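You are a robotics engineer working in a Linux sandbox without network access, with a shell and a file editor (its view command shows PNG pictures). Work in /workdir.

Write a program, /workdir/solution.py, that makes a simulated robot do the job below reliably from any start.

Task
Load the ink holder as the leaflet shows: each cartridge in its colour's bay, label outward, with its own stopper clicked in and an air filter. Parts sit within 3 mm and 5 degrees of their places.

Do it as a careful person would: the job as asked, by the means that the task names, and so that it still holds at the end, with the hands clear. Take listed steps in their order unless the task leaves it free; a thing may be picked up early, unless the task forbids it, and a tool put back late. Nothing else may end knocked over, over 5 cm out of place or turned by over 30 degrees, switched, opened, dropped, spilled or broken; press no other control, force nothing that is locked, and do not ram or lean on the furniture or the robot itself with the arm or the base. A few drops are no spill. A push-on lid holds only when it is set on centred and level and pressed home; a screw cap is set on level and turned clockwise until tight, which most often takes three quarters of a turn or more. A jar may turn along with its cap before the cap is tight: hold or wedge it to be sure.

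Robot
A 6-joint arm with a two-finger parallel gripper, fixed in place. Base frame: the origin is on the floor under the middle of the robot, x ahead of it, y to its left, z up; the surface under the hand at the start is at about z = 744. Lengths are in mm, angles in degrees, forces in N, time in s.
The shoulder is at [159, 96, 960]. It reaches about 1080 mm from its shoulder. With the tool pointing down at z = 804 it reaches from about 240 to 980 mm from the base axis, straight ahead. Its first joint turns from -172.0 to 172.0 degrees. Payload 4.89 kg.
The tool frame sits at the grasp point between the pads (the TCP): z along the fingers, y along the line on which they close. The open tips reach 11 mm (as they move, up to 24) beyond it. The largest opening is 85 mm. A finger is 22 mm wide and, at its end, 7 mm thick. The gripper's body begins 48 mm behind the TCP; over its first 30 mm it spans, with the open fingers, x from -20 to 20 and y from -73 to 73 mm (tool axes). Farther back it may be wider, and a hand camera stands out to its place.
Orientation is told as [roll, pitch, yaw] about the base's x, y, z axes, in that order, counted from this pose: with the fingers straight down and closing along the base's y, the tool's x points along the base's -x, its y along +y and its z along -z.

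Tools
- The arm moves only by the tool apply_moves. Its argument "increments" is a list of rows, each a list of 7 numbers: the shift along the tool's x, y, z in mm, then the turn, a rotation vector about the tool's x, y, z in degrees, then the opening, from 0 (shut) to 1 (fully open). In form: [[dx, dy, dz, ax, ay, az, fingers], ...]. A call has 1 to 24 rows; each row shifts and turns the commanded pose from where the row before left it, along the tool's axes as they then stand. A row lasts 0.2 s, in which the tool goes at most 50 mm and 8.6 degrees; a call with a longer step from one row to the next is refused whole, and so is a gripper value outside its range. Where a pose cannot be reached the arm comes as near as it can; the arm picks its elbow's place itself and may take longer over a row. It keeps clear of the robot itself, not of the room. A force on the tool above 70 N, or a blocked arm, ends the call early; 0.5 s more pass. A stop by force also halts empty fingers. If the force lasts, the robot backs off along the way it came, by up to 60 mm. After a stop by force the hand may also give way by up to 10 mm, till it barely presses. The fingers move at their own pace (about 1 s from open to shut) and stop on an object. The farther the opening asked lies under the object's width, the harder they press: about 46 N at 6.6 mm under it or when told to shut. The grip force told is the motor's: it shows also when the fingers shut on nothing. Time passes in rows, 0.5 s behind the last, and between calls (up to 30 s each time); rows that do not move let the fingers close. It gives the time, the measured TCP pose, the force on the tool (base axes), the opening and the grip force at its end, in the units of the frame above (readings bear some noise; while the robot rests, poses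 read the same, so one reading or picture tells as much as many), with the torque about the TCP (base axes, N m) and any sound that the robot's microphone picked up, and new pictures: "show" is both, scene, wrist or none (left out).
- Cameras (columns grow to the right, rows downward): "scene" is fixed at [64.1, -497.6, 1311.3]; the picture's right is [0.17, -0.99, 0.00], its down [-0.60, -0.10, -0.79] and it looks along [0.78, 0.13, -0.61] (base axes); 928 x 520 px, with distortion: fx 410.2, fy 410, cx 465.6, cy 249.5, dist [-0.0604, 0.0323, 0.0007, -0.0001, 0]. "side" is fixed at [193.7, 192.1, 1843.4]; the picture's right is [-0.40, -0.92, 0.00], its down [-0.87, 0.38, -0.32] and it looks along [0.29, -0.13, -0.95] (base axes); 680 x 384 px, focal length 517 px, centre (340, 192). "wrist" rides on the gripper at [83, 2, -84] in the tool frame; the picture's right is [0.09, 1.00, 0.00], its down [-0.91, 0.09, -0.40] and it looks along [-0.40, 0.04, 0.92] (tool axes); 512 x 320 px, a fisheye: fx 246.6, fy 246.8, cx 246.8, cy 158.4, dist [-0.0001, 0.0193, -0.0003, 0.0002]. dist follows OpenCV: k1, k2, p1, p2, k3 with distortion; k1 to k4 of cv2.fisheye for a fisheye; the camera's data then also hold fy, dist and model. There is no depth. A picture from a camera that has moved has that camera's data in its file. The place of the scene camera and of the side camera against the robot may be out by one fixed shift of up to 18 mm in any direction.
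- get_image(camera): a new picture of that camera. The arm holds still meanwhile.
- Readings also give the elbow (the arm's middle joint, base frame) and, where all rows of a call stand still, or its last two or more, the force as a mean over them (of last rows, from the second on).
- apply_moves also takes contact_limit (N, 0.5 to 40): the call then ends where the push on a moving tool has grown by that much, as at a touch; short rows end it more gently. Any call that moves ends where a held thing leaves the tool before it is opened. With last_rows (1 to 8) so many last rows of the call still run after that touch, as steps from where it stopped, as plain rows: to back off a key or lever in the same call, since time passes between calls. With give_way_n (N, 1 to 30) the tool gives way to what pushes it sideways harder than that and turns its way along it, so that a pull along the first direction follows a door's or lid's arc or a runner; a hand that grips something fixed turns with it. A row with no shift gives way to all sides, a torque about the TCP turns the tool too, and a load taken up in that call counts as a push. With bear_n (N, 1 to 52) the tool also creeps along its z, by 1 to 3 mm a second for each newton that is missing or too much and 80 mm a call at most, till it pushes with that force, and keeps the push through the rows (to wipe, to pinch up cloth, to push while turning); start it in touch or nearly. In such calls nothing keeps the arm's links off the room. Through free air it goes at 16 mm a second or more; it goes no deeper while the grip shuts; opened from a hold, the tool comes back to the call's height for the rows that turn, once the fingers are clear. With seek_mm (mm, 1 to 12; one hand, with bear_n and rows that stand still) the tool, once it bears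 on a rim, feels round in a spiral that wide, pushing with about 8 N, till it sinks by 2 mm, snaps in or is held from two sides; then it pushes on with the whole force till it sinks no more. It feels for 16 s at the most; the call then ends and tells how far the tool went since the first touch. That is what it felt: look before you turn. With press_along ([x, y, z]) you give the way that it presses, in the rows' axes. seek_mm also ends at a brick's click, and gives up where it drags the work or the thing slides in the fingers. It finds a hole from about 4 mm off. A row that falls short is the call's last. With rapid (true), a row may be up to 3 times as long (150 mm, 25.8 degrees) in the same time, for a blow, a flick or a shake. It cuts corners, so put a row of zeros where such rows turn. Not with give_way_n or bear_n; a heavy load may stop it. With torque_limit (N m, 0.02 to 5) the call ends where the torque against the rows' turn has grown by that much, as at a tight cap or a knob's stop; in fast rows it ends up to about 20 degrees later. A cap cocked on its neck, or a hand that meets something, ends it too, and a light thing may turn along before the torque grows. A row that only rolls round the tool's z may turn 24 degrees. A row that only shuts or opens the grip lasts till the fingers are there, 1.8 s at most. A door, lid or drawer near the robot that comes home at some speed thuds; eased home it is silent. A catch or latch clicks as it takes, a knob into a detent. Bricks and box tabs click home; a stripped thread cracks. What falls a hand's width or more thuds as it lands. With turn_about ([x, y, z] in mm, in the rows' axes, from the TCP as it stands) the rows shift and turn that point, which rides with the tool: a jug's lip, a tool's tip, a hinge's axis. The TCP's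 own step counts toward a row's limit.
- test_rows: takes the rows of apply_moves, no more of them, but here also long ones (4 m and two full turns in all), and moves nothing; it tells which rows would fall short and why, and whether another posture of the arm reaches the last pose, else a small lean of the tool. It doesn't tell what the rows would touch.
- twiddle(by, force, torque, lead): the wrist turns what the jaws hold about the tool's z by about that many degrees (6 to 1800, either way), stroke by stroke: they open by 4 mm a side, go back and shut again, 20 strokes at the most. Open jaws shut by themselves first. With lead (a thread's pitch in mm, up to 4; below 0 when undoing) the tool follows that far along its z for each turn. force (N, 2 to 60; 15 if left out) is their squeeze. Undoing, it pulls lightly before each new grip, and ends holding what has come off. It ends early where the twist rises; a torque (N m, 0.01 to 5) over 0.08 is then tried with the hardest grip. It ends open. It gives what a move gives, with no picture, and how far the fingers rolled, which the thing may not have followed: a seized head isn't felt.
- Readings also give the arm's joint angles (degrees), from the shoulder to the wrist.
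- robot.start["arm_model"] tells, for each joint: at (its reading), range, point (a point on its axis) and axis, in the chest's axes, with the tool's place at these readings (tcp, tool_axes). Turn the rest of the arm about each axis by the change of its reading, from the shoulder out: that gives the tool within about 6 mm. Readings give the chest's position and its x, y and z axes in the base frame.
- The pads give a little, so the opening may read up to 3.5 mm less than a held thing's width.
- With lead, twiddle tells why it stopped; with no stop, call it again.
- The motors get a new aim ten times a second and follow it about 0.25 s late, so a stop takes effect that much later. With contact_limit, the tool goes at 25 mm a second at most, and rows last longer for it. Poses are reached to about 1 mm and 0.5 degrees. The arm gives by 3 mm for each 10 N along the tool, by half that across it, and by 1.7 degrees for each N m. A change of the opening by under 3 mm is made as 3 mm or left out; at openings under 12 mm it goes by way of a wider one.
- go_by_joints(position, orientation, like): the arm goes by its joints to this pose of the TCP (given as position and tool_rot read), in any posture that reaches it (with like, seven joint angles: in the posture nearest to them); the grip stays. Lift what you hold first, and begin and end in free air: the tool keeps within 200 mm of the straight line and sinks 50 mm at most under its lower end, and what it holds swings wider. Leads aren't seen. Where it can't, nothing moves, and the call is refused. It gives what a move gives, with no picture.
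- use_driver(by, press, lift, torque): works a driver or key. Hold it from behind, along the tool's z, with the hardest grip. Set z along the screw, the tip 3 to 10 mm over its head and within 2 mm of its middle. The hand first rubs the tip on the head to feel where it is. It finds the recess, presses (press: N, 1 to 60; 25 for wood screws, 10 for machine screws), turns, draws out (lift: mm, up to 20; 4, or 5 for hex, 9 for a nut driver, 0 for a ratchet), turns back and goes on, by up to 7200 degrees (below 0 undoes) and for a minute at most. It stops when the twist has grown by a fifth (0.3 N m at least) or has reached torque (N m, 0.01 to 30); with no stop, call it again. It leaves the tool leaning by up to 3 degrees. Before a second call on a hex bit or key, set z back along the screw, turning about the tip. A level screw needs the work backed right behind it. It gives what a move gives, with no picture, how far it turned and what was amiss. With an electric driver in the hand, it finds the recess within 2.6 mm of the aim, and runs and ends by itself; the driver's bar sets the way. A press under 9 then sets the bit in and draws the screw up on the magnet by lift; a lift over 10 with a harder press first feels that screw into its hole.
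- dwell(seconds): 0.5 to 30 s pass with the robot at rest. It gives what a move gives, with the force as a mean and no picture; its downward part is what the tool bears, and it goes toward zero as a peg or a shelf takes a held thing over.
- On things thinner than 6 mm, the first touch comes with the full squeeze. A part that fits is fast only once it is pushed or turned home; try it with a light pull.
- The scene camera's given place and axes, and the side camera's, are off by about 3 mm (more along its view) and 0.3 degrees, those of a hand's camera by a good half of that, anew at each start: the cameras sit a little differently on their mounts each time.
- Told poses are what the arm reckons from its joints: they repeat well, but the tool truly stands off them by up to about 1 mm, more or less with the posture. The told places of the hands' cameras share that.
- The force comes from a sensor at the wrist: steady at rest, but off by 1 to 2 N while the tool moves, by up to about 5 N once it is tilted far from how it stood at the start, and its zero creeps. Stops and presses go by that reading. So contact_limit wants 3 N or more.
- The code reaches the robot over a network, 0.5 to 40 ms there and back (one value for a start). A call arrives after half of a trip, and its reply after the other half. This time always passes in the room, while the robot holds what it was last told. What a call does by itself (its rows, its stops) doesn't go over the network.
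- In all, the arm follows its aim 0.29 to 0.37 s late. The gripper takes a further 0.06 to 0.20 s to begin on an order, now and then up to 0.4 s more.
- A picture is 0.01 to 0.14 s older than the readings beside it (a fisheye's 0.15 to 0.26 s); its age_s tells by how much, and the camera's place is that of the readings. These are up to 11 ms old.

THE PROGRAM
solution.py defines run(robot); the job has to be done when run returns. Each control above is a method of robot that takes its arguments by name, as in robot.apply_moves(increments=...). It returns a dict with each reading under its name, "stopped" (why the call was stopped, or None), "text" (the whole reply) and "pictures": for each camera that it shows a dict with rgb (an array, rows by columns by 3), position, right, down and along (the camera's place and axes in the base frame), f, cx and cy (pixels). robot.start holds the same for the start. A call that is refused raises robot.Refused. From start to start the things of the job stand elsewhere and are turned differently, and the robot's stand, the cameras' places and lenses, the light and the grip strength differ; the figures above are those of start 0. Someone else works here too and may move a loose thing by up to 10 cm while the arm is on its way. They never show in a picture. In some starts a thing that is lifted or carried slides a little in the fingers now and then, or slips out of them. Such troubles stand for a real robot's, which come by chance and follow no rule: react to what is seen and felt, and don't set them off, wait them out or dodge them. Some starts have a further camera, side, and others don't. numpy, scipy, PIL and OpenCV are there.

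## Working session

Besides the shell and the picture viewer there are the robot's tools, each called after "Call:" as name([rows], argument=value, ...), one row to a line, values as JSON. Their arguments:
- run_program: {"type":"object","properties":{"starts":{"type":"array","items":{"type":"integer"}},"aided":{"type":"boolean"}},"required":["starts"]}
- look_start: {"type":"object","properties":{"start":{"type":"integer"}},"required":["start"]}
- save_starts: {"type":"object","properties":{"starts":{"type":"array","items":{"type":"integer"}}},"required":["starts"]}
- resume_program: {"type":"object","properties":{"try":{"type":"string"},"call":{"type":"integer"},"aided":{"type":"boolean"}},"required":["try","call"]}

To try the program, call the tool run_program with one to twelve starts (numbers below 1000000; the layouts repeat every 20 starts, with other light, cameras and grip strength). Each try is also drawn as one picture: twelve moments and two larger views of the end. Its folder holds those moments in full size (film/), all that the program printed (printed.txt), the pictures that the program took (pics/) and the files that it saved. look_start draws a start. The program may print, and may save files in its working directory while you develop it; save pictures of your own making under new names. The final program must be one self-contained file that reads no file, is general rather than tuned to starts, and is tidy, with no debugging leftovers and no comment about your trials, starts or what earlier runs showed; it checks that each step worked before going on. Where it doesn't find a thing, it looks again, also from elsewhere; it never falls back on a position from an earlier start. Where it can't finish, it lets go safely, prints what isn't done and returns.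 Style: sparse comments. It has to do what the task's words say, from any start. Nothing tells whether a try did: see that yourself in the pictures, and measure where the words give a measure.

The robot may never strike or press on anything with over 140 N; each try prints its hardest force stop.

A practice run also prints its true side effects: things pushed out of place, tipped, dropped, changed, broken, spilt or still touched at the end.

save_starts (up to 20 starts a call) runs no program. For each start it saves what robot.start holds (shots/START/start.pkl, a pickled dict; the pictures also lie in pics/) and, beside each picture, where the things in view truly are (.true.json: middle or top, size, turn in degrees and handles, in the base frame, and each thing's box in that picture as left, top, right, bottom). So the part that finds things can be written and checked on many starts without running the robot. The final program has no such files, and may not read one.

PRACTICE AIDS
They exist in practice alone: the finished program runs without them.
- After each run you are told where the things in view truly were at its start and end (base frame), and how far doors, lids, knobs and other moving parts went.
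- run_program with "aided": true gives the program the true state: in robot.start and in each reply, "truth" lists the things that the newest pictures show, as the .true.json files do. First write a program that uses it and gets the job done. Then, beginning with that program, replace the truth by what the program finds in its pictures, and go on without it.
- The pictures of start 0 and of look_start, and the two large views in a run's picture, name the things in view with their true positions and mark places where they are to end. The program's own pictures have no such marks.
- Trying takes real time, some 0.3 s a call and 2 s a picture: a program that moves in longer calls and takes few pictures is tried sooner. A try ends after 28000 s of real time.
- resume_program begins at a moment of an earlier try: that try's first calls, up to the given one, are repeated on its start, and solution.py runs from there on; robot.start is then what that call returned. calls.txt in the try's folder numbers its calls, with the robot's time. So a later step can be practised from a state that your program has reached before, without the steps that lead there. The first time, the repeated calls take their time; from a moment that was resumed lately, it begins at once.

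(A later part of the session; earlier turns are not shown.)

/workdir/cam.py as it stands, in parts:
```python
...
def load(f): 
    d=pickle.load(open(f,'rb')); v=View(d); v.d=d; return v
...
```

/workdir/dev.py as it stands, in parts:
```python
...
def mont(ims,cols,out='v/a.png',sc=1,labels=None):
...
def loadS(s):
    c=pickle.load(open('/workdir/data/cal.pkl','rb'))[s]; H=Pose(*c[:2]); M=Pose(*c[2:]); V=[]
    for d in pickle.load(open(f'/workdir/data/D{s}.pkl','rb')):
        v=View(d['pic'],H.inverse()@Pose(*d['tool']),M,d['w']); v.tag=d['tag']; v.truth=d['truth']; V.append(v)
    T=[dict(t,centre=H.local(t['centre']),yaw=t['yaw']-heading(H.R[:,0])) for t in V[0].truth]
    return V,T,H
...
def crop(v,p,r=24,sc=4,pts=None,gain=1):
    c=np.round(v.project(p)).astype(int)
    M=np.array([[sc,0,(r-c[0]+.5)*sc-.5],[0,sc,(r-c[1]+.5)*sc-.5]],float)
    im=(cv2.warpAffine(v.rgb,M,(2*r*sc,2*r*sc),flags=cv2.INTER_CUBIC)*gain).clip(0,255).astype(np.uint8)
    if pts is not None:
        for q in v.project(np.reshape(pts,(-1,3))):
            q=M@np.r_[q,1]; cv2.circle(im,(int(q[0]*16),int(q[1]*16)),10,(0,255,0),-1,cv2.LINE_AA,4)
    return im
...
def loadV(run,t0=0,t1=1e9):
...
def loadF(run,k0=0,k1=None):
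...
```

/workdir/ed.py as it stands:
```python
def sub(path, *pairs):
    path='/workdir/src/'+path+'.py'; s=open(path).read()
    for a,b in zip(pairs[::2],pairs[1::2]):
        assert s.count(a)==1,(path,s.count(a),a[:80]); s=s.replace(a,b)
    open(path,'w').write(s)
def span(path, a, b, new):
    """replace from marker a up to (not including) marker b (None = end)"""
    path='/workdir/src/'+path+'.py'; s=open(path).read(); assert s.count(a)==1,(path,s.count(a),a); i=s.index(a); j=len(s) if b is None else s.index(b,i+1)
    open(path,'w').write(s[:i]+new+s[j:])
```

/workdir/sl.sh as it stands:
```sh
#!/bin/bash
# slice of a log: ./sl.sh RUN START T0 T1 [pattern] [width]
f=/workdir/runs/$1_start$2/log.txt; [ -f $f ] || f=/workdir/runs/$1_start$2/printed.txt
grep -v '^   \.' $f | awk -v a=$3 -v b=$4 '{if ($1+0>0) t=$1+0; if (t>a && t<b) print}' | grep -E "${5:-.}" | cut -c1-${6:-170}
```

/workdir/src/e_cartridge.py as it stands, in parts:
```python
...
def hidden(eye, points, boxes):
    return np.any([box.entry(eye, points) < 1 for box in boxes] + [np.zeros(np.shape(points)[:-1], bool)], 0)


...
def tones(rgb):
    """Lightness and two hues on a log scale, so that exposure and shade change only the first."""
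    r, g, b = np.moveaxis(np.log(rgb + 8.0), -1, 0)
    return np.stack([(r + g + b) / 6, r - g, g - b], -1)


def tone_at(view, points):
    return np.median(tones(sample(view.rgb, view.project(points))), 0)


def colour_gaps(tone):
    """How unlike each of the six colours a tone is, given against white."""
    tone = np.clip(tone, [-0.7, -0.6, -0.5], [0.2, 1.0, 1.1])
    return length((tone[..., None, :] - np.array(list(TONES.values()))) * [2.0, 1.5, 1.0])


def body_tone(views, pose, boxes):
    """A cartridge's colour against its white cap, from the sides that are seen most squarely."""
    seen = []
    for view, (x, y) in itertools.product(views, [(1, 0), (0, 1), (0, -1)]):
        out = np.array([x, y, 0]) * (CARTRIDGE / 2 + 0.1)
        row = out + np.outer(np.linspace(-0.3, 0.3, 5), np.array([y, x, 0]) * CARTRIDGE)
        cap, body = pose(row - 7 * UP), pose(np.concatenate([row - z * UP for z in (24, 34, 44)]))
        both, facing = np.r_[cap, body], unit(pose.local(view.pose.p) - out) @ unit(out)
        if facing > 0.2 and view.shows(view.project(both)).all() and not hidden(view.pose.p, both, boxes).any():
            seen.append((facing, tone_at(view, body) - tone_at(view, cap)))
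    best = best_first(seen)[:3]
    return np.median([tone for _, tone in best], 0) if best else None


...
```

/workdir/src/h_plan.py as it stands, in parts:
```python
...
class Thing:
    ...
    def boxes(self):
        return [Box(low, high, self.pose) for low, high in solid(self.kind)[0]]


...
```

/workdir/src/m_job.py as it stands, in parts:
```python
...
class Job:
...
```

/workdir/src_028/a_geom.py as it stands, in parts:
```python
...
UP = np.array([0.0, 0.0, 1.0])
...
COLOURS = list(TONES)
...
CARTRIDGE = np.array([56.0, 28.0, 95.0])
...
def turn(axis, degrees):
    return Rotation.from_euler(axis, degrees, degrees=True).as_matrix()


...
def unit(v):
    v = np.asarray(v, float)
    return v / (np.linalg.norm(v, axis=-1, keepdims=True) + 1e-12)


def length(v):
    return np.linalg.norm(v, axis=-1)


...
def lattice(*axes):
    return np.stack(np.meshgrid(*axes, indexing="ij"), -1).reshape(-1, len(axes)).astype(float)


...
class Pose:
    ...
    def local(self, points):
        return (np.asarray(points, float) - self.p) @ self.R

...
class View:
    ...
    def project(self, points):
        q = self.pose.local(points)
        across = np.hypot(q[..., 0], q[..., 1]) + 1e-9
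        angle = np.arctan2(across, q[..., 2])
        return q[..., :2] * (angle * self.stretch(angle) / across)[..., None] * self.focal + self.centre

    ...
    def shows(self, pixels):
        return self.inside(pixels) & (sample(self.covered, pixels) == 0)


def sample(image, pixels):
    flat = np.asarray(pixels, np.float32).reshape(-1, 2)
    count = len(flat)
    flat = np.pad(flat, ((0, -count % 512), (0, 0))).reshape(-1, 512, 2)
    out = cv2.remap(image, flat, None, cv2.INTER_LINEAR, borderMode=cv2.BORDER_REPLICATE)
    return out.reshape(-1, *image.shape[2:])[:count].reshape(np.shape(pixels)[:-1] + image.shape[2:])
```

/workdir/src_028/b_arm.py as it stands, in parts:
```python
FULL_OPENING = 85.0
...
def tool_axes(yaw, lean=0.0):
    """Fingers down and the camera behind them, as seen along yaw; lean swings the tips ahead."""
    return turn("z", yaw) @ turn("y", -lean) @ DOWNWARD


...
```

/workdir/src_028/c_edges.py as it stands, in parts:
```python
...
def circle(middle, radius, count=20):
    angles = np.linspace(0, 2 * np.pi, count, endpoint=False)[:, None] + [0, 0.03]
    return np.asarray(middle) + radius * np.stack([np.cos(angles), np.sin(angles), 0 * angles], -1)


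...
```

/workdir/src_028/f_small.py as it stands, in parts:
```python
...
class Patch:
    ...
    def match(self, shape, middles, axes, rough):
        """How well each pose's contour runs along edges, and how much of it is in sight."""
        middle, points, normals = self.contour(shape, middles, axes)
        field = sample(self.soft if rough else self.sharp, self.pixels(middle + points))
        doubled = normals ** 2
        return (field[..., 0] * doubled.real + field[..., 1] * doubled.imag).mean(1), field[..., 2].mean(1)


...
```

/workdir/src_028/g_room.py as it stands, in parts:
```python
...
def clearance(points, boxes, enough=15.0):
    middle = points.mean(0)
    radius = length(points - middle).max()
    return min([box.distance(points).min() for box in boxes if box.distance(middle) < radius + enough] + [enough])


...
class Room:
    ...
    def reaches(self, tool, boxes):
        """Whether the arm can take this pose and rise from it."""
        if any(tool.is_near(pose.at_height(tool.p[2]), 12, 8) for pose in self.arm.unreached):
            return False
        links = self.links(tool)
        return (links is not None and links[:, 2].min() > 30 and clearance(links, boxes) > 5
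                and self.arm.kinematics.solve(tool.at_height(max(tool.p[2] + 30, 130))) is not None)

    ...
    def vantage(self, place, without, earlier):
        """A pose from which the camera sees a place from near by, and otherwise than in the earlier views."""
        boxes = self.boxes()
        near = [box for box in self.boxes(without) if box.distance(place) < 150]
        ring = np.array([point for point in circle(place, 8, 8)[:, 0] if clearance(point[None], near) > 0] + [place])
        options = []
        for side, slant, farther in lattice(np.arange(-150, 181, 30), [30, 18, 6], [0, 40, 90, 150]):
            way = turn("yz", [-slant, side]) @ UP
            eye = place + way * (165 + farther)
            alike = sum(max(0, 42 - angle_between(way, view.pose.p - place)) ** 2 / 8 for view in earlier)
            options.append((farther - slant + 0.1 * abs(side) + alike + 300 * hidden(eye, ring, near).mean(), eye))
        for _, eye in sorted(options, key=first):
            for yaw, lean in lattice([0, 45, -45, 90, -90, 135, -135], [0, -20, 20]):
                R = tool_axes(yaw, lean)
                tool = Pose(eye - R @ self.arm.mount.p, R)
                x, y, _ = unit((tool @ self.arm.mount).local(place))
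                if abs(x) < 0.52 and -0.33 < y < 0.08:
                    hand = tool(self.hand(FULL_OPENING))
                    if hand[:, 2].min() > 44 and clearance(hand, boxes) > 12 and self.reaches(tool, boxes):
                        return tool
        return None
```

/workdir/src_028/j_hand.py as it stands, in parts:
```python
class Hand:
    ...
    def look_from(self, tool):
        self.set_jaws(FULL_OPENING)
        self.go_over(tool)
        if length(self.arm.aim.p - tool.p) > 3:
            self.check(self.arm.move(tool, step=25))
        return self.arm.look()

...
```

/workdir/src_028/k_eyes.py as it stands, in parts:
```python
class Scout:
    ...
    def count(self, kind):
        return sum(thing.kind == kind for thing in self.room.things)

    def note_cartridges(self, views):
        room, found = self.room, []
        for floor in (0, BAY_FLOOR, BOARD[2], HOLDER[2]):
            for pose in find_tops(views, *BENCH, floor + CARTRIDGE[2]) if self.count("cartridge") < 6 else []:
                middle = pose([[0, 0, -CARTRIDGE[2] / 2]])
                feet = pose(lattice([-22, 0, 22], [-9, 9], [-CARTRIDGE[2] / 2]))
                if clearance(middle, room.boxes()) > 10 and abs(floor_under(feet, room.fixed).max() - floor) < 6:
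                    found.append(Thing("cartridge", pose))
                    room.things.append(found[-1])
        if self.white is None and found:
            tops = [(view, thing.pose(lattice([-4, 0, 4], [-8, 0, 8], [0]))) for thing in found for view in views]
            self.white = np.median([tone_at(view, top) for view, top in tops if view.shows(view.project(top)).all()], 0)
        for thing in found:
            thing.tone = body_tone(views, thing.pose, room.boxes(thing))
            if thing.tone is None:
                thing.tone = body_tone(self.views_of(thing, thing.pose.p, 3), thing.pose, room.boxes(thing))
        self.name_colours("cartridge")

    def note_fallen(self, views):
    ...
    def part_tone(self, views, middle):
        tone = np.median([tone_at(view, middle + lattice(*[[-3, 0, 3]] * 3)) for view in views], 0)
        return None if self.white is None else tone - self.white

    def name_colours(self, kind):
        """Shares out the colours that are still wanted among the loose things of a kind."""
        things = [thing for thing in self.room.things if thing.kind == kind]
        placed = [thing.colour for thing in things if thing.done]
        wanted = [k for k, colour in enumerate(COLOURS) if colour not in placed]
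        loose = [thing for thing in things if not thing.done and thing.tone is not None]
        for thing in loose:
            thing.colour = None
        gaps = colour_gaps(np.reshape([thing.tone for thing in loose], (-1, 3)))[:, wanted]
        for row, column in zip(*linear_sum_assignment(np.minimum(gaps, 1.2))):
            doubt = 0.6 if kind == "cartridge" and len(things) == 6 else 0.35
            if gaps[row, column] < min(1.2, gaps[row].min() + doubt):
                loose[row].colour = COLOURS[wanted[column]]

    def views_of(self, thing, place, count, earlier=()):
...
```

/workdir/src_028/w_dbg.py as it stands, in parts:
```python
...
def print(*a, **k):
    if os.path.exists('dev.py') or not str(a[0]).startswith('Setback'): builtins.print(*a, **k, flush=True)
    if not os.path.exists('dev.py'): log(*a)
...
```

View /workdir/v/a.png

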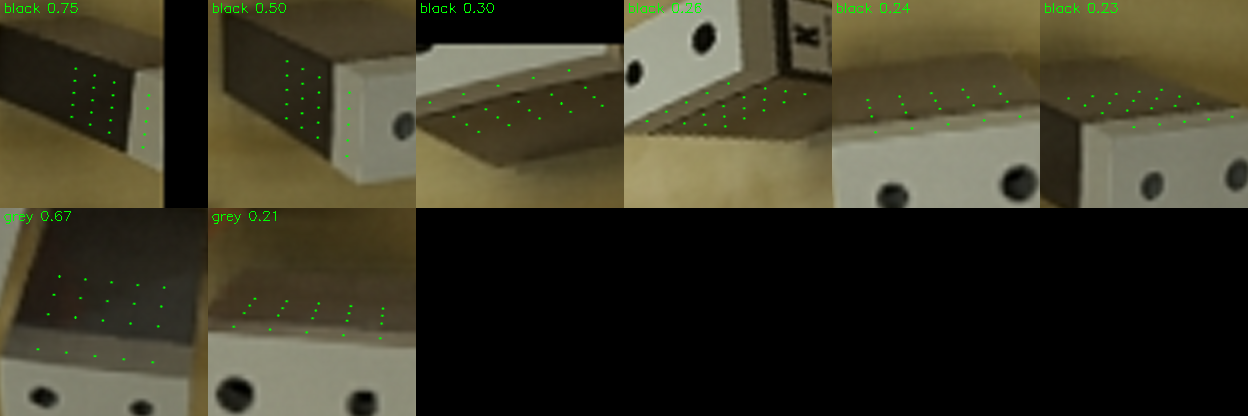

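```bash
cd /workdir && export OMP_NUM_THREADS=1 && cat > /tmp/c.py <<'EOF'
import sys; sys.path.insert(0,'/workdir')
from dev import *
class FakeRobot: pass
R=[]
ds=sorted(glob.glob('runs/02[13489]_start*'))[int(sys.argv[1])::2]
for d in ds:
    S=loadF(d[5:],7,28) if '029' in d else loadV(d[5:],0,125)[7:28]
    r=FakeRobot(); r.start=pickle.load(open(f'shots/0/start.pkl','rb')); job=Job(r); room=job.room
    job.scout.views_of=lambda *a:[]
    job.scout.note_cartridges(S); T=[t for t in loadS(int(d[-3:])%20)[1] if 'cartridge' in t['name']]
    for t in room.things:
        q=min(T,key=lambda q:length(q['centre'][:2]-t.pose.p[:2])); pose=t.pose; boxes=room.boxes(t)
        for view, (x, y) in itertools.product(S, [(1, 0), (0, 1), (0, -1)]):
            out = np.array([x, y, 0]) * (CARTRIDGE / 2 + 0.1)
            row = out + np.outer(np.linspace(-0.3, 0.3, 5), np.array([y, x, 0]) * CARTRIDGE)
            cap, body = pose(row - 7 * UP), pose(np.concatenate([row - z * UP for z in (24, 34, 44)]))
            both, facing = np.r_[cap, body], unit(pose.local(view.pose.p) - out) @ unit(out)
            if facing > 0.2 and view.shows(view.project(both)).all() and not hidden(view.pose.p, both, boxes).any():
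                R.append((d[5:],q['name'].split()[0],facing, tone_at(view, body) - tone_at(view, cap),length(view.pose.p-pose.p)))
pickle.dump(R,open(f'data/tones{sys.argv[1]}.pkl','wb'))
EOF
(python /tmp/c.py 0 & python /tmp/c.py 1; wait); cat > /tmp/d.py <<'EOF'
import sys; sys.path.insert(0,'/workdir')
from dev import *
R=sum((pickle.load(open(f'data/tones{k}.pkl','rb')) for k in (0,1)),[])
for c in COLOURS:
    for lo,hi in ((.3,.4),(.4,.5),(.5,.6),(.6,.7),(.7,1)):
        T=np.array([r[3] for r in R if r[1]==c and lo<=r[2]<hi]); G=colour_gaps(T); k=COLOURS.index(c); m=np.delete(G,k,1).min(1)-G[:,k]
        print(c,lo,len(T),'L',np.percentile(T[:,0],[0,5,50,95,100])*10,'margin',np.percentile(m,[0,5,50])*10)
B={}
for r in R: B[r[:2]]=max(B.get(r[:2],0),r[2])
print(len(B),np.percentile(list(B.values()),[0,2,5,10,20,50])*100)
EOF
python /tmp/d.py; for c in black grey; do echo $c; cat runs/02[348]_start*/log.txt | grep "inspect True stopper $c" | sed -E 's/.*head -?[0-9]+ \[ *([-0-9]+)\..*/\1/' | sort -n | uniq -c | tr '\n' ' '; echo; done
```

```text
black 0.3 63 L [-7.09 -6.02 -4.17 -2.52 -2.3 ] margin [-6.12 -5.12  0.15]
black 0.4 69 L [-7.65 -6.34 -5.22 -3.91 -3.35] margin [-3.09 -1.02  3.39]
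black 0.5 38 L [-8.55 -7.91 -6.07 -5.14 -4.57] margin [1.65 3.44 5.6 ]
black 0.6 43 L [-9.75 -7.71 -6.61 -6.13 -5.76] margin [4.77 5.65 6.74]
black 0.7 37 L [-9.01 -7.35 -6.75 -5.68 -5.4 ] margin [4.52 4.98 7.01]
cyan 0.3 60 L [-3.19 -3.04 -1.91 -1.51 -1.28] margin [-3.3  -1.42  1.99]
cyan 0.4 41 L [-3.39 -2.99 -2.28 -1.62 -1.59] margin [0.52 1.19 5.73]
cyan 0.5 69 L [-3.45 -3.17 -2.46 -1.99 -1.8 ] margin [4.73 5.42 8.2 ]
cyan 0.6 56 L [-3.73 -3.32 -2.66 -2.3  -1.96] margin [6.99 7.64 8.64]
cyan 0.7 55 L [-5.63 -4.8  -3.32 -2.72 -2.58] margin [4.26 6.47 8.83]
magenta 0.3 41 L [-2.73 -2.65 -2.25 -1.68 -1.51] margin [0.56 0.7  6.88]
magenta 0.4 56 L [-3.85 -2.99 -2.55 -1.69 -1.56] margin [-0.64  1.72 11.18]
magenta 0.5 39 L [-3.65 -3.46 -2.76 -2.22 -2.19] margin [ 5.82  6.5  12.94]
magenta 0.6 58 L [-3.44 -3.22 -2.9  -2.66 -2.41] margin [ 6.74 11.37 13.54]
magenta 0.7 48 L [-4.13 -3.68 -3.14 -2.8  -2.33] margin [ 8.38 11.96 13.56]
yellow 0.3 73 L [-4.81 -3.6  -1.75 -1.07 -0.65] margin [-1.83  1.34  5.76]
yellow 0.4 61 L [-4.98 -3.88 -2.38 -1.35 -1.22] margin [3.84 4.18 7.06]
yellow 0.5 57 L [-4.91 -4.58 -3.1  -2.1  -1.7 ] margin [4.66 5.55 7.37]
yellow 0.6 58 L [-5.14 -4.74 -3.38 -1.71 -1.54] margin [4.56 5.08 6.76]
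yellow 0.7 40 L [-4.93 -4.79 -3.28 -2.38 -2.24] margin [5.19 5.38 7.04]
orange 0.3 74 L [-4.02 -3.68 -2.89 -1.92 -1.58] margin [0.01 1.93 4.67]
orange 0.4 63 L [-5.71 -5.28 -3.31 -2.06 -1.85] margin [2.56 3.25 5.18]
orange 0.5 60 L [-6.05 -5.27 -3.58 -2.81 -2.4 ] margin [4.19 4.3  6.23]
orange 0.6 67 L [-6.04 -5.49 -4.06 -3.12 -2.37] margin [3.57 4.06 5.71]
orange 0.7 50 L [-5.77 -5.73 -4.17 -2.98 -2.84] margin [3.91 4.4  5.94]
grey 0.3 59 L [-2.47 -2.34 -2.08 -1.46 -1.21] margin [6.67 7.01 7.62]
grey 0.4 40 L [-2.41 -2.24 -2.06 -1.73 -1.65] margin [6.89 7.53 7.88]
grey 0.5 46 L [-2.59 -2.54 -2.3  -2.02 -1.76] margin [6.22 6.41 7.36]
grey 0.6 62 L [-4.27 -3.39 -2.33 -2.09 -1.81] margin [-0.51  3.    7.15]
grey 0.7 30 L [-2.8  -2.57 -2.29 -1.96 -1.9 ] margin [5.3  6.24 7.36]
360 [26.13 44.85 48.81 57.86 62.94 71.31]
black
      1 -9       7 -8      18 -7      32 -6       3 -5 
grey
      1 -5       3 -4      15 -3      32 -2      16 -1 
```

```bash
cd /workdir && export OMP_NUM_THREADS=1 && grep -E "inspect True stopper (grey.*\[ *-[45]\.|black.*\[ *-5\.)" runs/02[348]_start*/log.txt | sed 's|runs/||;s|/log.txt||' | grep -E "head -?[0-9]+ \[ *-[45]\." | cut -c1-130; cat > /tmp/d.py <<'EOF'
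import sys; sys.path.insert(0,'/workdir')
from dev import *
import re
R={c:[] for c in COLOURS}
for d in sorted(glob.glob('runs/02[348]_start*')):
    for l in open(d+'/log.txt'):
        m=re.match(r' *(\d+) inspect True stopper (\w+) \[([^]]*)\] tilt \d+ head -?\d+ \[([^]]*)\]',l)
        if m and m[2]!='None' and float(m[3].split()[2])<15: R[m[2]].append(np.array(m[4].split(),float)/10)
for k,c in enumerate(COLOURS):
    T=np.array(R[c]); G=colour_gaps(T); m=np.delete(G,k,1).min(1)-G[:,k]
    print(c,len(T),T.min(0)*10,T.max(0)*10,'margin',np.percentile(m,[0,5,50])*10)
EOF
python /tmp/d.py; cat src/f_small.py | sed -n 1,200p
```

```text
023_start247: 308 inspect True stopper grey [ 61.6 -93.7   7.5] tilt 90 head -166 [-4. -0. -1.]
024_start300:3515 inspect True stopper grey [-55.4 108.7   7.1] tilt 180 head 0 [-4. -0. -1.]
024_start303:1273 inspect True stopper black [-103.3 -390.4    7.5] tilt 90 head -90 [-5.  0. -1.]
024_start317:1467 inspect True stopper grey [-146.7  -98.2    6. ] tilt 180 head 0 [-4. -0. -1.]
024_start318:1171 inspect True stopper black [-110.3 -417.6    7.5] tilt 90 head 146 [-5.  0. -1.]
028_start331: 383 inspect True stopper grey [  18.  -121.7   19.5] tilt 90 head -108 [-5. -0. -1.]
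028_start333:1554 inspect True stopper black [-152.2 -200.4    7.5] tilt 90 head 178 [-5. -0. -1.]
black 61 [-9.  0. -1.] [-5.  0.  0.] margin [3.32 7.01 7.01]
cyan 63 [ -6. -14.  -5.] [-1. -8. -2.] margin [3.7  5.97 8.26]
magenta 66 [ -4.   9. -11.] [-1. 15. -5.] margin [10.6  11.93 13.87]
yellow 80 [-6.  0.  9.] [-1.  2. 26.] margin [3.42 4.41 6.92]
orange 80 [-6.  5.  4.] [-2.  9. 20.] margin [3.13 4.52 6.33]
grey 66 [-4. -1. -1.] [-1. -0. -0.] margin [0.62 4.54 7.86]


def blob_map(views, xs, ys, z, boxes):
    """How much a round patch at this height stands out from its surroundings in most views."""
    step = xs[1] - xs[0]
    rings = [np.round(circle(0, radius / step, 8)[:, 0, :2]).astype(int) for radius in (4.5, 14)]
    layers, known = [], []
    for view in views:
        i, j = (np.flatnonzero(abs(axis - view.pose.p[k]) < view.pose.p[2]) for k, axis in enumerate((xs, ys)))
        if min(len(i), len(j)) < 10:
            continue
        image, shown = plan_view(view, tones(view.rgb), Pose(z * UP), xs[i], ys[j])
        image = cv2.GaussianBlur(image, (0, 0), 1.5 / step)
        middle = cv2.GaussianBlur(image, (0, 0), 2.5 / step)
        inner, outer = np.sort([[length(np.roll(image, by, (0, 1)) - middle) for by in ring] for ring in rings], 1)
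        layers.append(np.zeros((len(xs), len(ys)), np.float32))
        known.append(np.zeros((len(xs), len(ys)), bool))
        layers[-1][np.ix_(i, j)] = outer[:4].mean(0) - inner.mean(0)
        known[-1][np.ix_(i, j)] = shown & overlooked(view, xs[i], ys[j], z, boxes, 0.85)
    return consensus(layers, known, 0.6, min(2, len(layers)))


class Shape:
    """A round part. Its origin is the middle of its head, and its stem points along -z."""

    def __init__(self, radius, height, stem, others=()):
        self.half = height / 2
        self.pieces = [np.array(piece, float) for piece in ([(-self.half, radius), (self.half, radius)], stem, *others)]
        self.rings = np.concatenate(self.pieces)
        self.tip = -self.rings[:, 0].min()
        self.stem, self.top = self.tip - self.half, self.rings[:, 0].max()
        self.outlines = np.array([self.outline(angle) for angle in np.radians(np.arange(0, 181, 2))])

    def outline(self, angle, count=48):
        """Points and normals, as complex numbers, of the contour seen at this angle to the axis."""
        image = np.zeros((500, 500), np.uint8)
        for piece in self.pieces:
            x, y, z = np.concatenate([circle(z * UP, r, 48)[:, 0] for z, r in piece]).T
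            along, depth = z * np.sin(angle) - x * np.cos(angle), z * np.cos(angle) + x * np.sin(angle)
            pixels = np.stack([along, y], 1) / (1 + depth[:, None] / 165) * 10 + 250
            cv2.fillConvexPoly(image, cv2.convexHull(np.round(pixels).astype(np.int32)), 1)
        contour = (cv2.findContours(image, cv2.RETR_EXTERNAL, cv2.CHAIN_APPROX_NONE)[0][0][:, 0] - 250) @ [0.1, 0.1j]
        run = np.cumsum(abs(contour - np.roll(contour, 1)))
        chosen = np.searchsorted(run, np.arange(count) * run[-1] / count)
        normal = 1j * (np.roll(contour, -6) - np.roll(contour, 6))
        return contour[chosen], (normal / abs(normal))[chosen]

    def depth(self, axis):
        """How far the part reaches below its origin with its z along this axis."""
        rise = np.asarray(axis)[..., 2:]
        return (self.rings[:, 1] * np.sqrt(np.abs(1 - rise ** 2)) - self.rings[:, 0] * rise).max(-1)


SHAPES = {
    "stopper": Shape(7.5, 12.0, [(-6, 4.0), (-11, 3.9), (-13, 2.7), (-14, 0.8)]),
    "filter": Shape(9.5, 10.0, [(-5, 3.25), (-18, 3.25)], [[(5, 2.75), (13, 2.75)]]),
}


class Patch:
    """The piece of a picture round a point, in millimetres across the line of sight."""
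    SCALE, HALF = 2.0, 90

    def __init__(self, view, point, boxes=()):
        self.range = length(point - view.pose.p)
        along = unit(point - view.pose.p)
        right = unit(np.cross(view.pose.R[:, 1], along))
        self.frame = Pose(view.pose.p, np.stack([right, np.cross(along, right), along], 1))
        steps = np.arange(-self.HALF, self.HALF + 1) / self.SCALE
        grid = np.stack([*np.meshgrid(steps, steps), np.full((len(steps),) * 2, self.range)], -1)
        self.rgb = sample(view.rgb, view.project(self.frame(grid)))
        self.tones = cv2.GaussianBlur(tones(self.rgb), (0, 0), 1.0)
        behind = hidden(view.pose.p, self.frame(grid * (1 - 9 / self.range)), boxes)
        in_sight = ndimage.binary_erosion(~behind, iterations=2)
        self.sharp = np.float32(np.dstack([edge_field(self.tones) * in_sight[..., None], in_sight]))
        self.soft = cv2.GaussianBlur(self.sharp, (0, 0), 2.0)

    def pixels(self, places):
        return np.stack([places.real, places.imag], -1) * self.SCALE + self.HALF

    def contour(self, shape, middles, axes):
        q, a = self.frame.local(middles), axes @ self.frame.R
        slant = (a * unit(q)).sum(-1)
        nearest = np.round(np.degrees(np.arccos(np.clip(slant, -1, 1))) / 2).astype(int)
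        points, normals = shape.outlines[nearest].swapaxes(0, 1)
        spin = np.exp(1j * np.angle((a - slant[:, None] * unit(q)) @ [1, 1j, 0]))[:, None]
        zoom = self.range / q[:, 2:]
        return (q @ [1, 1j, 0])[:, None] * zoom, spin * points * zoom, spin * normals

    def match(self, shape, middles, axes, rough):
        """How well each pose's contour runs along edges, and how much of it is in sight."""
        middle, points, normals = self.contour(shape, middles, axes)
        field = sample(self.soft if rough else self.sharp, self.pixels(middle + points))
        doubled = normals ** 2
        return (field[..., 0] * doubled.real + field[..., 1] * doubled.imag).mean(1), field[..., 2].mean(1)


def edge_field(image):
    """The picture's edges as vectors at twice their normals' angles, about one long where they are distinct."""
    down, across = np.gradient(image, axis=(0, 1))
    squared = (across + 1j * down) ** 2 @ [2.0, 1.0, 1.0]
    strength = np.sqrt(abs(squared)) + 1e-9
    field = squared / strength / (ndimage.maximum_filter(strength, 5) + 0.012)
    return np.float32(np.dstack([field.real, field.imag]))


def climb(score, places, turns, scale=1.0):
    """Improves guesses, as places and unit vectors, by ever finer random steps. Gives the best (score, place, turn)."""
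    random = np.random.default_rng(0)
    stages = (400, 3, 0.05), (80, 1.5, 0.12), (30, 0.8, 0.1), (10, 0.5, 0.06), (4, 0.25, 0.03), (2, 0.1, 0.015)
    for keep, shift, swing in stages:
        places, turns = places[:keep], turns[:keep]
        for _ in range(3):
            noise = random.normal(size=(len(places) * 24, 3 + turns.shape[1]))
            noise[::24] = 0
            places = places.repeat(24, 0) + scale * shift * noise[:, :3]
            turns = unit(turns.repeat(24, 0) + swing / scale * noise[:, 3:])
            scores = score(places, turns, shift > 1)
            best = scores.reshape(-1, 24).argmax(1) + np.arange(0, len(places), 24)
            best = best[np.argsort(-scores[best])]
            places, turns = places[best], turns[best]
    return scores[best[0]], places[0], turns[0]


def fit_part(patches, shape, middles, axes, penalty):
    def score(middles, axes, rough):
        met, seen = np.mean([patch.match(shape, middles, axes, rough) for patch in patches], 0)
        return met / np.maximum(0.75 * seen + 0.25, 0.6) - penalty(middles, axes)
    return climb(score, middles, axes)


def fit_resting(views, place, floor, boxes):
    """The stopper or filter that best explains a place on a level floor: (score, kind, middle, axis)."""
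    patches = [Patch(view, place, boxes) for view in views]
    walls = [box for box in boxes if box.distance(place) < 25 and box.top > floor + 8]
    angles = [*lattice([62, 90, 122], np.arange(0, 360, 20)), *[(0, 0), (180, 0)] * 3]
    guesses = Rotation.from_euler("yz", angles, degrees=True).apply(UP)

    def resting(axes):
        in_port = (floor > SEATED_Z - 2) & (abs(axes[..., 2]) > 0.95)
        return floor + np.where(in_port, shape.half, shape.depth(axes))

    def misplaced(middles, axes):
        gap = middles[:, 2] - resting(axes)
        sunk = sum(np.maximum(5 - wall.distance(middles), 0) + np.maximum(-wall.distance(middles - shape.tip * axes), 0)
                   for wall in walls)
        return 0.003 * abs(gap) + 0.03 * (np.maximum(abs(gap - 1) - 2, 0) + sunk)

    fits = []
    for kind, shape in SHAPES.items():
        middles = np.c_[np.tile(place[:2], (len(guesses), 1)), resting(guesses)]
        score, middle, axis = fit_part(patches, shape, middles, guesses, misplaced)
        axis = unit(axis * ([0, 0, 1] if abs(axis[2]) > 0.98 else [1, 1, 0] if abs(axis[2]) < 0.14 else 1))
        if middle[2] < resting(axis) + 1:
            middle[2] = resting(axis)
        fits.append((score, kind, middle, axis))
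    return max(fits, key=first)


def spot_parts(views, boxes):
    """Places on the bench and on what stands on it where a small part may lie, the likeliest first."""
    spots = []
    for z, low, high in ((8, *BENCH), (19, *BENCH), (30, (-262, -560), (200, -100)),
                         (54, (-60, -160), (60, 160)), (115, (-40, -150), (50, 150))):
        xs, ys = np.arange(low[0], high[0], 2.0), np.arange(low[1], high[1], 2.0)
        places, scores = peaks(blob_map(views, xs, ys, z, [box for box in boxes if box.top > z + 8]), xs, ys, 8, 0.06)
        places = np.c_[places, np.full(len(places), z)]
        free = np.min([box.distance(places) for box in boxes], 0) > 2
        resting = z - floor_under(places, boxes) < 22
        spots += zip(scores[free & resting], places[free & resting])
    kept = []
    for _, place in best_first(spots):
        if all(length((place - other) * [1, 1, 0.5]) > 14 for other in kept):
            kept.append(place)
    return kept


def bay_oddness(views):
    """How much each bay's floor, seen from straight above, differs from the others'."""
    floors = []
    for view, y in zip(views, BAY_Y):
        image, _ = plan_view(view, view.rgb.mean(-1), Pose([BAY_X, y, 20]), np.arange(-26, 26.5), np.arange(-12, 12.5))
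        image = np.log(cv2.GaussianBlur(image, (0, 0), 1.5) + 2)
        floors.append(image - cv2.GaussianBlur(image, (0, 0), 4))
    return np.percentile(np.abs(floors - np.median(floors, 0)), 97, axis=(1, 2))
```

```bash
cd /workdir && export OMP_NUM_THREADS=1 && cat > /tmp/d.py <<'EOF'
import sys; sys.path.insert(0,'/workdir')
from dev import *
import re
class FakeRobot: pass
R=[];I=[]
for d in sorted(glob.glob('runs/02[348]_start*'))[int(sys.argv[1])::2]:
    A=loadV(d[5:]); S=A[7:28]
    r=FakeRobot(); r.start=pickle.load(open(f'shots/0/start.pkl','rb')); job=Job(r); job.scout.views_of=lambda *a:[]
    job.scout.note_cartridges(S); W=job.scout.white; cur=None; n=0
    for l in open(d+'/log.txt'):
        if '  fit ' in l: n+=1; continue
        m=re.match(r' *(\d+) inspect True stopper (\w+) \[([^]]*)\] tilt (\d+) head (-?\d+)',l)
        if m and m[2]!='None':
            V=[v for v in A if v.clock<int(m[1])+1][-n:]; p=np.array(m[3].split(),float)
            pat=[sample(v.rgb,v.project(p+lattice(*[np.linspace(-4,4,5)]*3))) for v in V]
            ring=[sample(v.rgb,v.project(circle(p*[1,1,0],20,24)[:,0])) for v in V]
            I.append((d[-3:],m[2],W,pat,ring,p,crop(V[0],p,16,2)))
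        if 'inspect' in l: n=0
        m=re.match(r' *(\d+) take (\w+) (\w+) .*-> \[([^]]*)\]',l)
        if m: cur=m
        m=re.match(r' *(\d+)   grip',l)
        if m and cur[2]=='stopper':
            v=min(A,key=lambda v:abs(v.clock-int(m[1]))); p=v.tool(np.array(cur[4].split(),float)*[1,0,1])
            R.append((d[-3:],cur[3],job.scout.part_tone([v],p),v.pose.p[2]>v.tool.p[2],crop(v,p,24,2)))
pickle.dump((R,I),open(f'data/inhand{sys.argv[1]}.pkl','wb'))
EOF
(python /tmp/d.py 0 & python /tmp/d.py 1; wait); cat > /tmp/e2.py <<'EOF'
import sys; sys.path.insert(0,'/workdir')
from dev import *
R,I=(sum((pickle.load(open(f'data/inhand{k}.pkl','rb'))[j] for k in (0,1)),[]) for j in (0,1))
for k,c in enumerate(COLOURS):
  for up in (0,1):
    T=np.array([r[2] for r in R if r[1]==c and r[3]==up]).reshape(-1,3)
    if len(T): G=colour_gaps(T); m=np.delete(G,k,1).min(1)-G[:,k]; print('hand',c,up,len(T),np.percentile(T[:,0],[0,50,100])*10,'margin',np.percentile(m,[0,5,50])*10)
for name,f in dict(med=lambda r:np.median([np.median(tones(p)[:,0]) for p in r[3]])-r[2][0],
   p75=lambda r:np.median([np.percentile(tones(p)[:,0],75) for p in r[3]])-r[2][0],
   mx=lambda r:np.max([np.median(tones(p)[:,0]) for p in r[3]])-r[2][0],
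   mx75=lambda r:np.max([np.percentile(tones(p)[:,0],75) for p in r[3]])-r[2][0]).items():
    print(name,[np.sort([f(r) for r in I if r[1]==c and r[5][2]<15])[s]*100 for c,s in (('black',slice(-5,None)),('grey',slice(0,5)))])
EOF
python /tmp/e2.py
```

```text
hand black 0 9 [-13.98 -13.54 -12.93] margin [7.34 7.36 7.77]
hand black 1 27 [-11.66  -9.9   -8.18] margin [7.95 7.99 8.13]
hand cyan 0 9 [-11.7  -11.17 -10.87] margin [-2.56 -2.35  0.85]
hand cyan 1 27 [-9.34 -6.83 -5.62] margin [1.15 1.24 1.94]
hand magenta 0 6 [-11.05 -10.5   -9.75] margin [4.24 4.6  6.67]
hand magenta 1 29 [-7.81 -6.45 -5.15] margin [5.38 5.95 8.04]
hand yellow 0 4 [-10.08  -9.58  -9.02] margin [0.16 0.25 0.81]
hand yellow 1 43 [-9.73 -6.6  -4.42] margin [1.09 1.88 3.03]
hand orange 0 11 [-10.99 -10.31  -9.26] margin [0.58 0.96 3.93]
hand orange 1 50 [-9.53 -7.16 -5.45] margin [2.61 3.56 4.03]
hand grey 0 9 [-11.1   -9.53  -8.26] margin [-7.92 -7.91 -7.4 ]
hand grey 1 33 [-8.98 -5.97 -4.22] margin [-8.2  -8.15 -6.92]
med [array([-51.39, -51.25, -49.44, -47.25, -46.56], dtype=float32), array([-51.73, -38.02, -37.58, -36.1 , -34.42], dtype=float32)]
p75 [array([-43.32, -42.24, -42.07, -41.92, -40.58], dtype=float32), array([-41.82, -29.06, -28.38, -27.33, -26.87], dtype=float32)]
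mx [array([-51.39, -51.25, -49.44, -47.25, -46.56], dtype=float32), array([-51.73, -38.02, -37.58, -36.1 , -34.42], dtype=float32)]
mx75 [array([-43.32, -42.24, -42.07, -41.92, -40.58], dtype=float32), array([-41.82, -29.06, -28.38, -27.33, -26.87], dtype=float32)]
```

```bash
cd /workdir && export OMP_NUM_THREADS=1 && python - <<'EOF'
from ed import *
sub('e_cartridge','facing > 0.2 and','facing > 0.5 and',
'''    """A cartridge's colour against its white cap, from the sides that are seen most squarely."""''',
'''    """A cartridge's colour against its white cap. Its sides are glossy, so only those seen squarely count."""''')
span('g_room','        for _, eye in sorted(options, key=first):',None,'''        return self.viewpoint(place, [eye for _, eye in sorted(options, key=first)])

    def viewpoint(self, place, eyes):
        """A pose with the camera turned to a place, at the first of these points where the hand has room."""
        boxes = self.boxes()
        for eye, (yaw, lean) in itertools.product(eyes, lattice([0, 45, -45, 90, -90, 135, -135], [0, -20, 20])):
            R = tool_axes(yaw, lean)
            tool = Pose(eye - R @ self.arm.mount.p, R)
            x, y, _ = unit((tool @ self.arm.mount).local(place))
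            if abs(x) < 0.52 and -0.33 < y < 0.08:
                hand = tool(self.hand(FULL_OPENING))
                if hand[:, 2].min() > 44 and clearance(hand, boxes) > 12 and self.reaches(tool, boxes):
                    return tool
        return None
''')
sub('g_room','''        boxes = self.boxes()
        near = [box''','''        near = [box''')
sub('k_eyes','''            if thing.tone is None:
                thing.tone = body_tone(self.views_of(thing, thing.pose.p, 3), thing.pose, room.boxes(thing))
        self.name_colours("cartridge")
''','''            if thing.tone is None or np.diff(np.sort(colour_gaps(thing.tone)))[0] < 0.35:
                thing.tone = body_tone(views + self.side_views(thing), thing.pose, room.boxes(thing))
                log('sides', thing.pose.p, thing.tone is not None and colour_gaps(thing.tone) * 10) #DBG
        self.name_colours("cartridge")

    def side_views(self, cartridge):
        boxes, middle, views = self.room.boxes(cartridge), cartridge.middle, []
        for side in (0, 90, -90):
            eyes = [middle + cartridge.pose.R @ turn("yz", [slant, side + aside]) @ UP * distance
                    for slant, aside, distance in lattice([48, 41], [0, 20, -20], [260, 330])]
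            tool = self.room.viewpoint(middle, [eye for eye in eyes if not hidden(eye, middle, boxes)])
            views += [self.hand.look_from(tool)] if tool else []
        return views
''','''        for row, column in zip(*linear_sum_assignment(np.minimum(gaps, 1.2))):
            doubt = 0.6 if kind == "cartridge" and len(things) == 6 else 0.35
            if gaps[row, column] < min(1.2, gaps[row].min() + doubt):
''','''        rows, columns = linear_sum_assignment(np.minimum(gaps, 1.2))
        doubt = 0.6 if kind == "cartridge" and len(things) == 6 else 0.35
        for row, column in zip(rows, columns):
            unfound = np.delete(gaps[row], columns)
            if gaps[row, column] < min(1.2, gaps[row].min() + doubt, *(unfound - 0.3)):
''','''        """Shares out the colours that are still wanted among the loose things of a kind."""''',
'''        """Shares out the wanted colours among the loose things of a kind, except where one could be mistaken."""''')
EOF
tail -32 src/g_room.py; for r in "028 331" "023 251"; do ./sl.sh $r 0 3000 'stopper magenta|met |drag|Setback' 140; echo; done; cat > /tmp/c.py <<'EOF'
import sys; sys.path.insert(0,'/workdir')
from dev import *
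A=loadF('029_start411',28)
p=A[0].H.local([863,-235,740]); print(p)
N=[v for v in A if length(v.pose.p-p)<215 and v.shows(v.project(p))]
print(len(N),[v.file[-14:-10] for v in N][:30])
mont([crop(v,p,48,4,[p]) for v in N[:3]],3)
EOF
python /tmp/c.py
```

```text
        for k, pose in enumerate(poses):
            links = self.links(pose) if pose.R[2, 2] > -0.9 else None
            heights[k] += 0 if links is None else np.clip(self.shortfall(links, ceiling), 0, 150)
        heights[0], heights[-1] = max(heights[0], start.p[2]), max(heights[-1], end.p[2])
        apart = np.abs(np.arange(len(poses))[:, None] - np.arange(len(poses)))
        heights = (heights - 18 * np.maximum(apart - 1, 0)).max(1)
        return [pose.at_height(z) for pose, z in zip(poses, heights)]

    def vantage(self, place, without, earlier):
        """A pose from which the camera sees a place from near by, and otherwise than in the earlier views."""
        near = [box for box in self.boxes(without) if box.distance(place) < 150]
        ring = np.array([point for point in circle(place, 8, 8)[:, 0] if clearance(point[None], near) > 0] + [place])
        options = []
        for side, slant, farther in lattice(np.arange(-150, 181, 30), [30, 18, 6], [0, 40, 90, 150]):
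            way = turn("yz", [-slant, side]) @ UP
            eye = place + way * (165 + farther)
            alike = sum(max(0, 42 - angle_between(way, view.pose.p - place)) ** 2 / 8 for view in earlier)
            options.append((farther - slant + 0.1 * abs(side) + alike + 300 * hidden(eye, ring, near).mean(), eye))
        return self.viewpoint(place, [eye for _, eye in sorted(options, key=first)])

    def viewpoint(self, place, eyes):
        """A pose with the camera turned to a place, at the first of these points where the hand has room."""
        boxes = self.boxes()
        for eye, (yaw, lean) in itertools.product(eyes, lattice([0, 45, -45, 90, -90, 135, -135], [0, -20, 20])):
            R = tool_axes(yaw, lean)
            tool = Pose(eye - R @ self.arm.mount.p, R)
            x, y, _ = unit((tool @ self.arm.mount).local(place))
            if abs(x) < 0.52 and -0.33 < y < 0.08:
                hand = tool(self.hand(FULL_OPENING))
                if hand[:, 2].min() > 44 and clearance(hand, boxes) > 12 and self.reaches(tool, boxes):
                    return tool
        return None
 149 inspect True stopper magenta [158.9 -80.7   6. ] tilt 180 head 0 [-4. 11. -8.]
 167 take stopper magenta sq True lean -160 hold 2.2 [ 0.   0.  22.3] -> [ 1.5  0.2 25.4] left 3.4 open 29.0 w 14.8 45.0
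 323 met 3.96 [ 67.6 -96.5  27.8] (array([ 0.1,  0.1, -0. ]), 0.03136099863082298) [0.6 0.1 0.5] stopped in row 5: the force on the tool cha
 323 Setback: the fingers met something.
 383 Setback: there is no room to grip a stopper.
 887 drag [55.4 23.   0. ] left 4.0 [ 56.   22.1 -15. ] [ 0.5 -0.4  0.4]
1173 Setback: it slipped out of the fingers.
1554 Setback: it slipped out of the fingers.
1975 inspect True stopper magenta [-149.1 -170.5    7.5] tilt 90 head -179 [-2. 11. -8.]
1990 take stopper magenta sq True lean -72 hold 3.1 [-3.   0.  21.3] -> [-2.7  0.  21.2] left -1.2 open 29.0 w 14.8 44.9
2030 DONE stopper magenta

 199 inspect True stopper magenta [168.5 -77.1   7.5] tilt 90 head 164 [-3. 10. -6.] magenta [0.  1.  0.3] 91
 224 take stopper magenta sq True lean -65 hold 3.4 [ 3.   0.  20.1] -> [ 2.6  0.3 21.6] left 1.2 open 29.0 w 14.7 25.0
 362 Setback: there is no room to grip a stopper.
1516 inspect True stopper magenta [-154.1 -150.2    7.5] tilt 90 head 178 [-2. 11. -6.] magenta [-0.2  0.5  0.3] 91
1530 take stopper magenta sq True lean -72 hold 3.1 [-3.   0.  21.3] -> [-2.9 -0.1 21.3] left -1.1 open 29.0 w 14.7 42.1
1577 DONE stopper magenta

[160.85 -81.14   9.75]
57 ['/076', '/081', '/169', '/530', '/535', '/552', '/557', '/560', '/776', '/850', '/853', '/864', '/867', '/878', '/881', '/997', '1000', '1054', '1057', '1071', '1074', '1085', '1088', '1101', '1104', '1158', '1161', '1175', '1178', '1189']
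```

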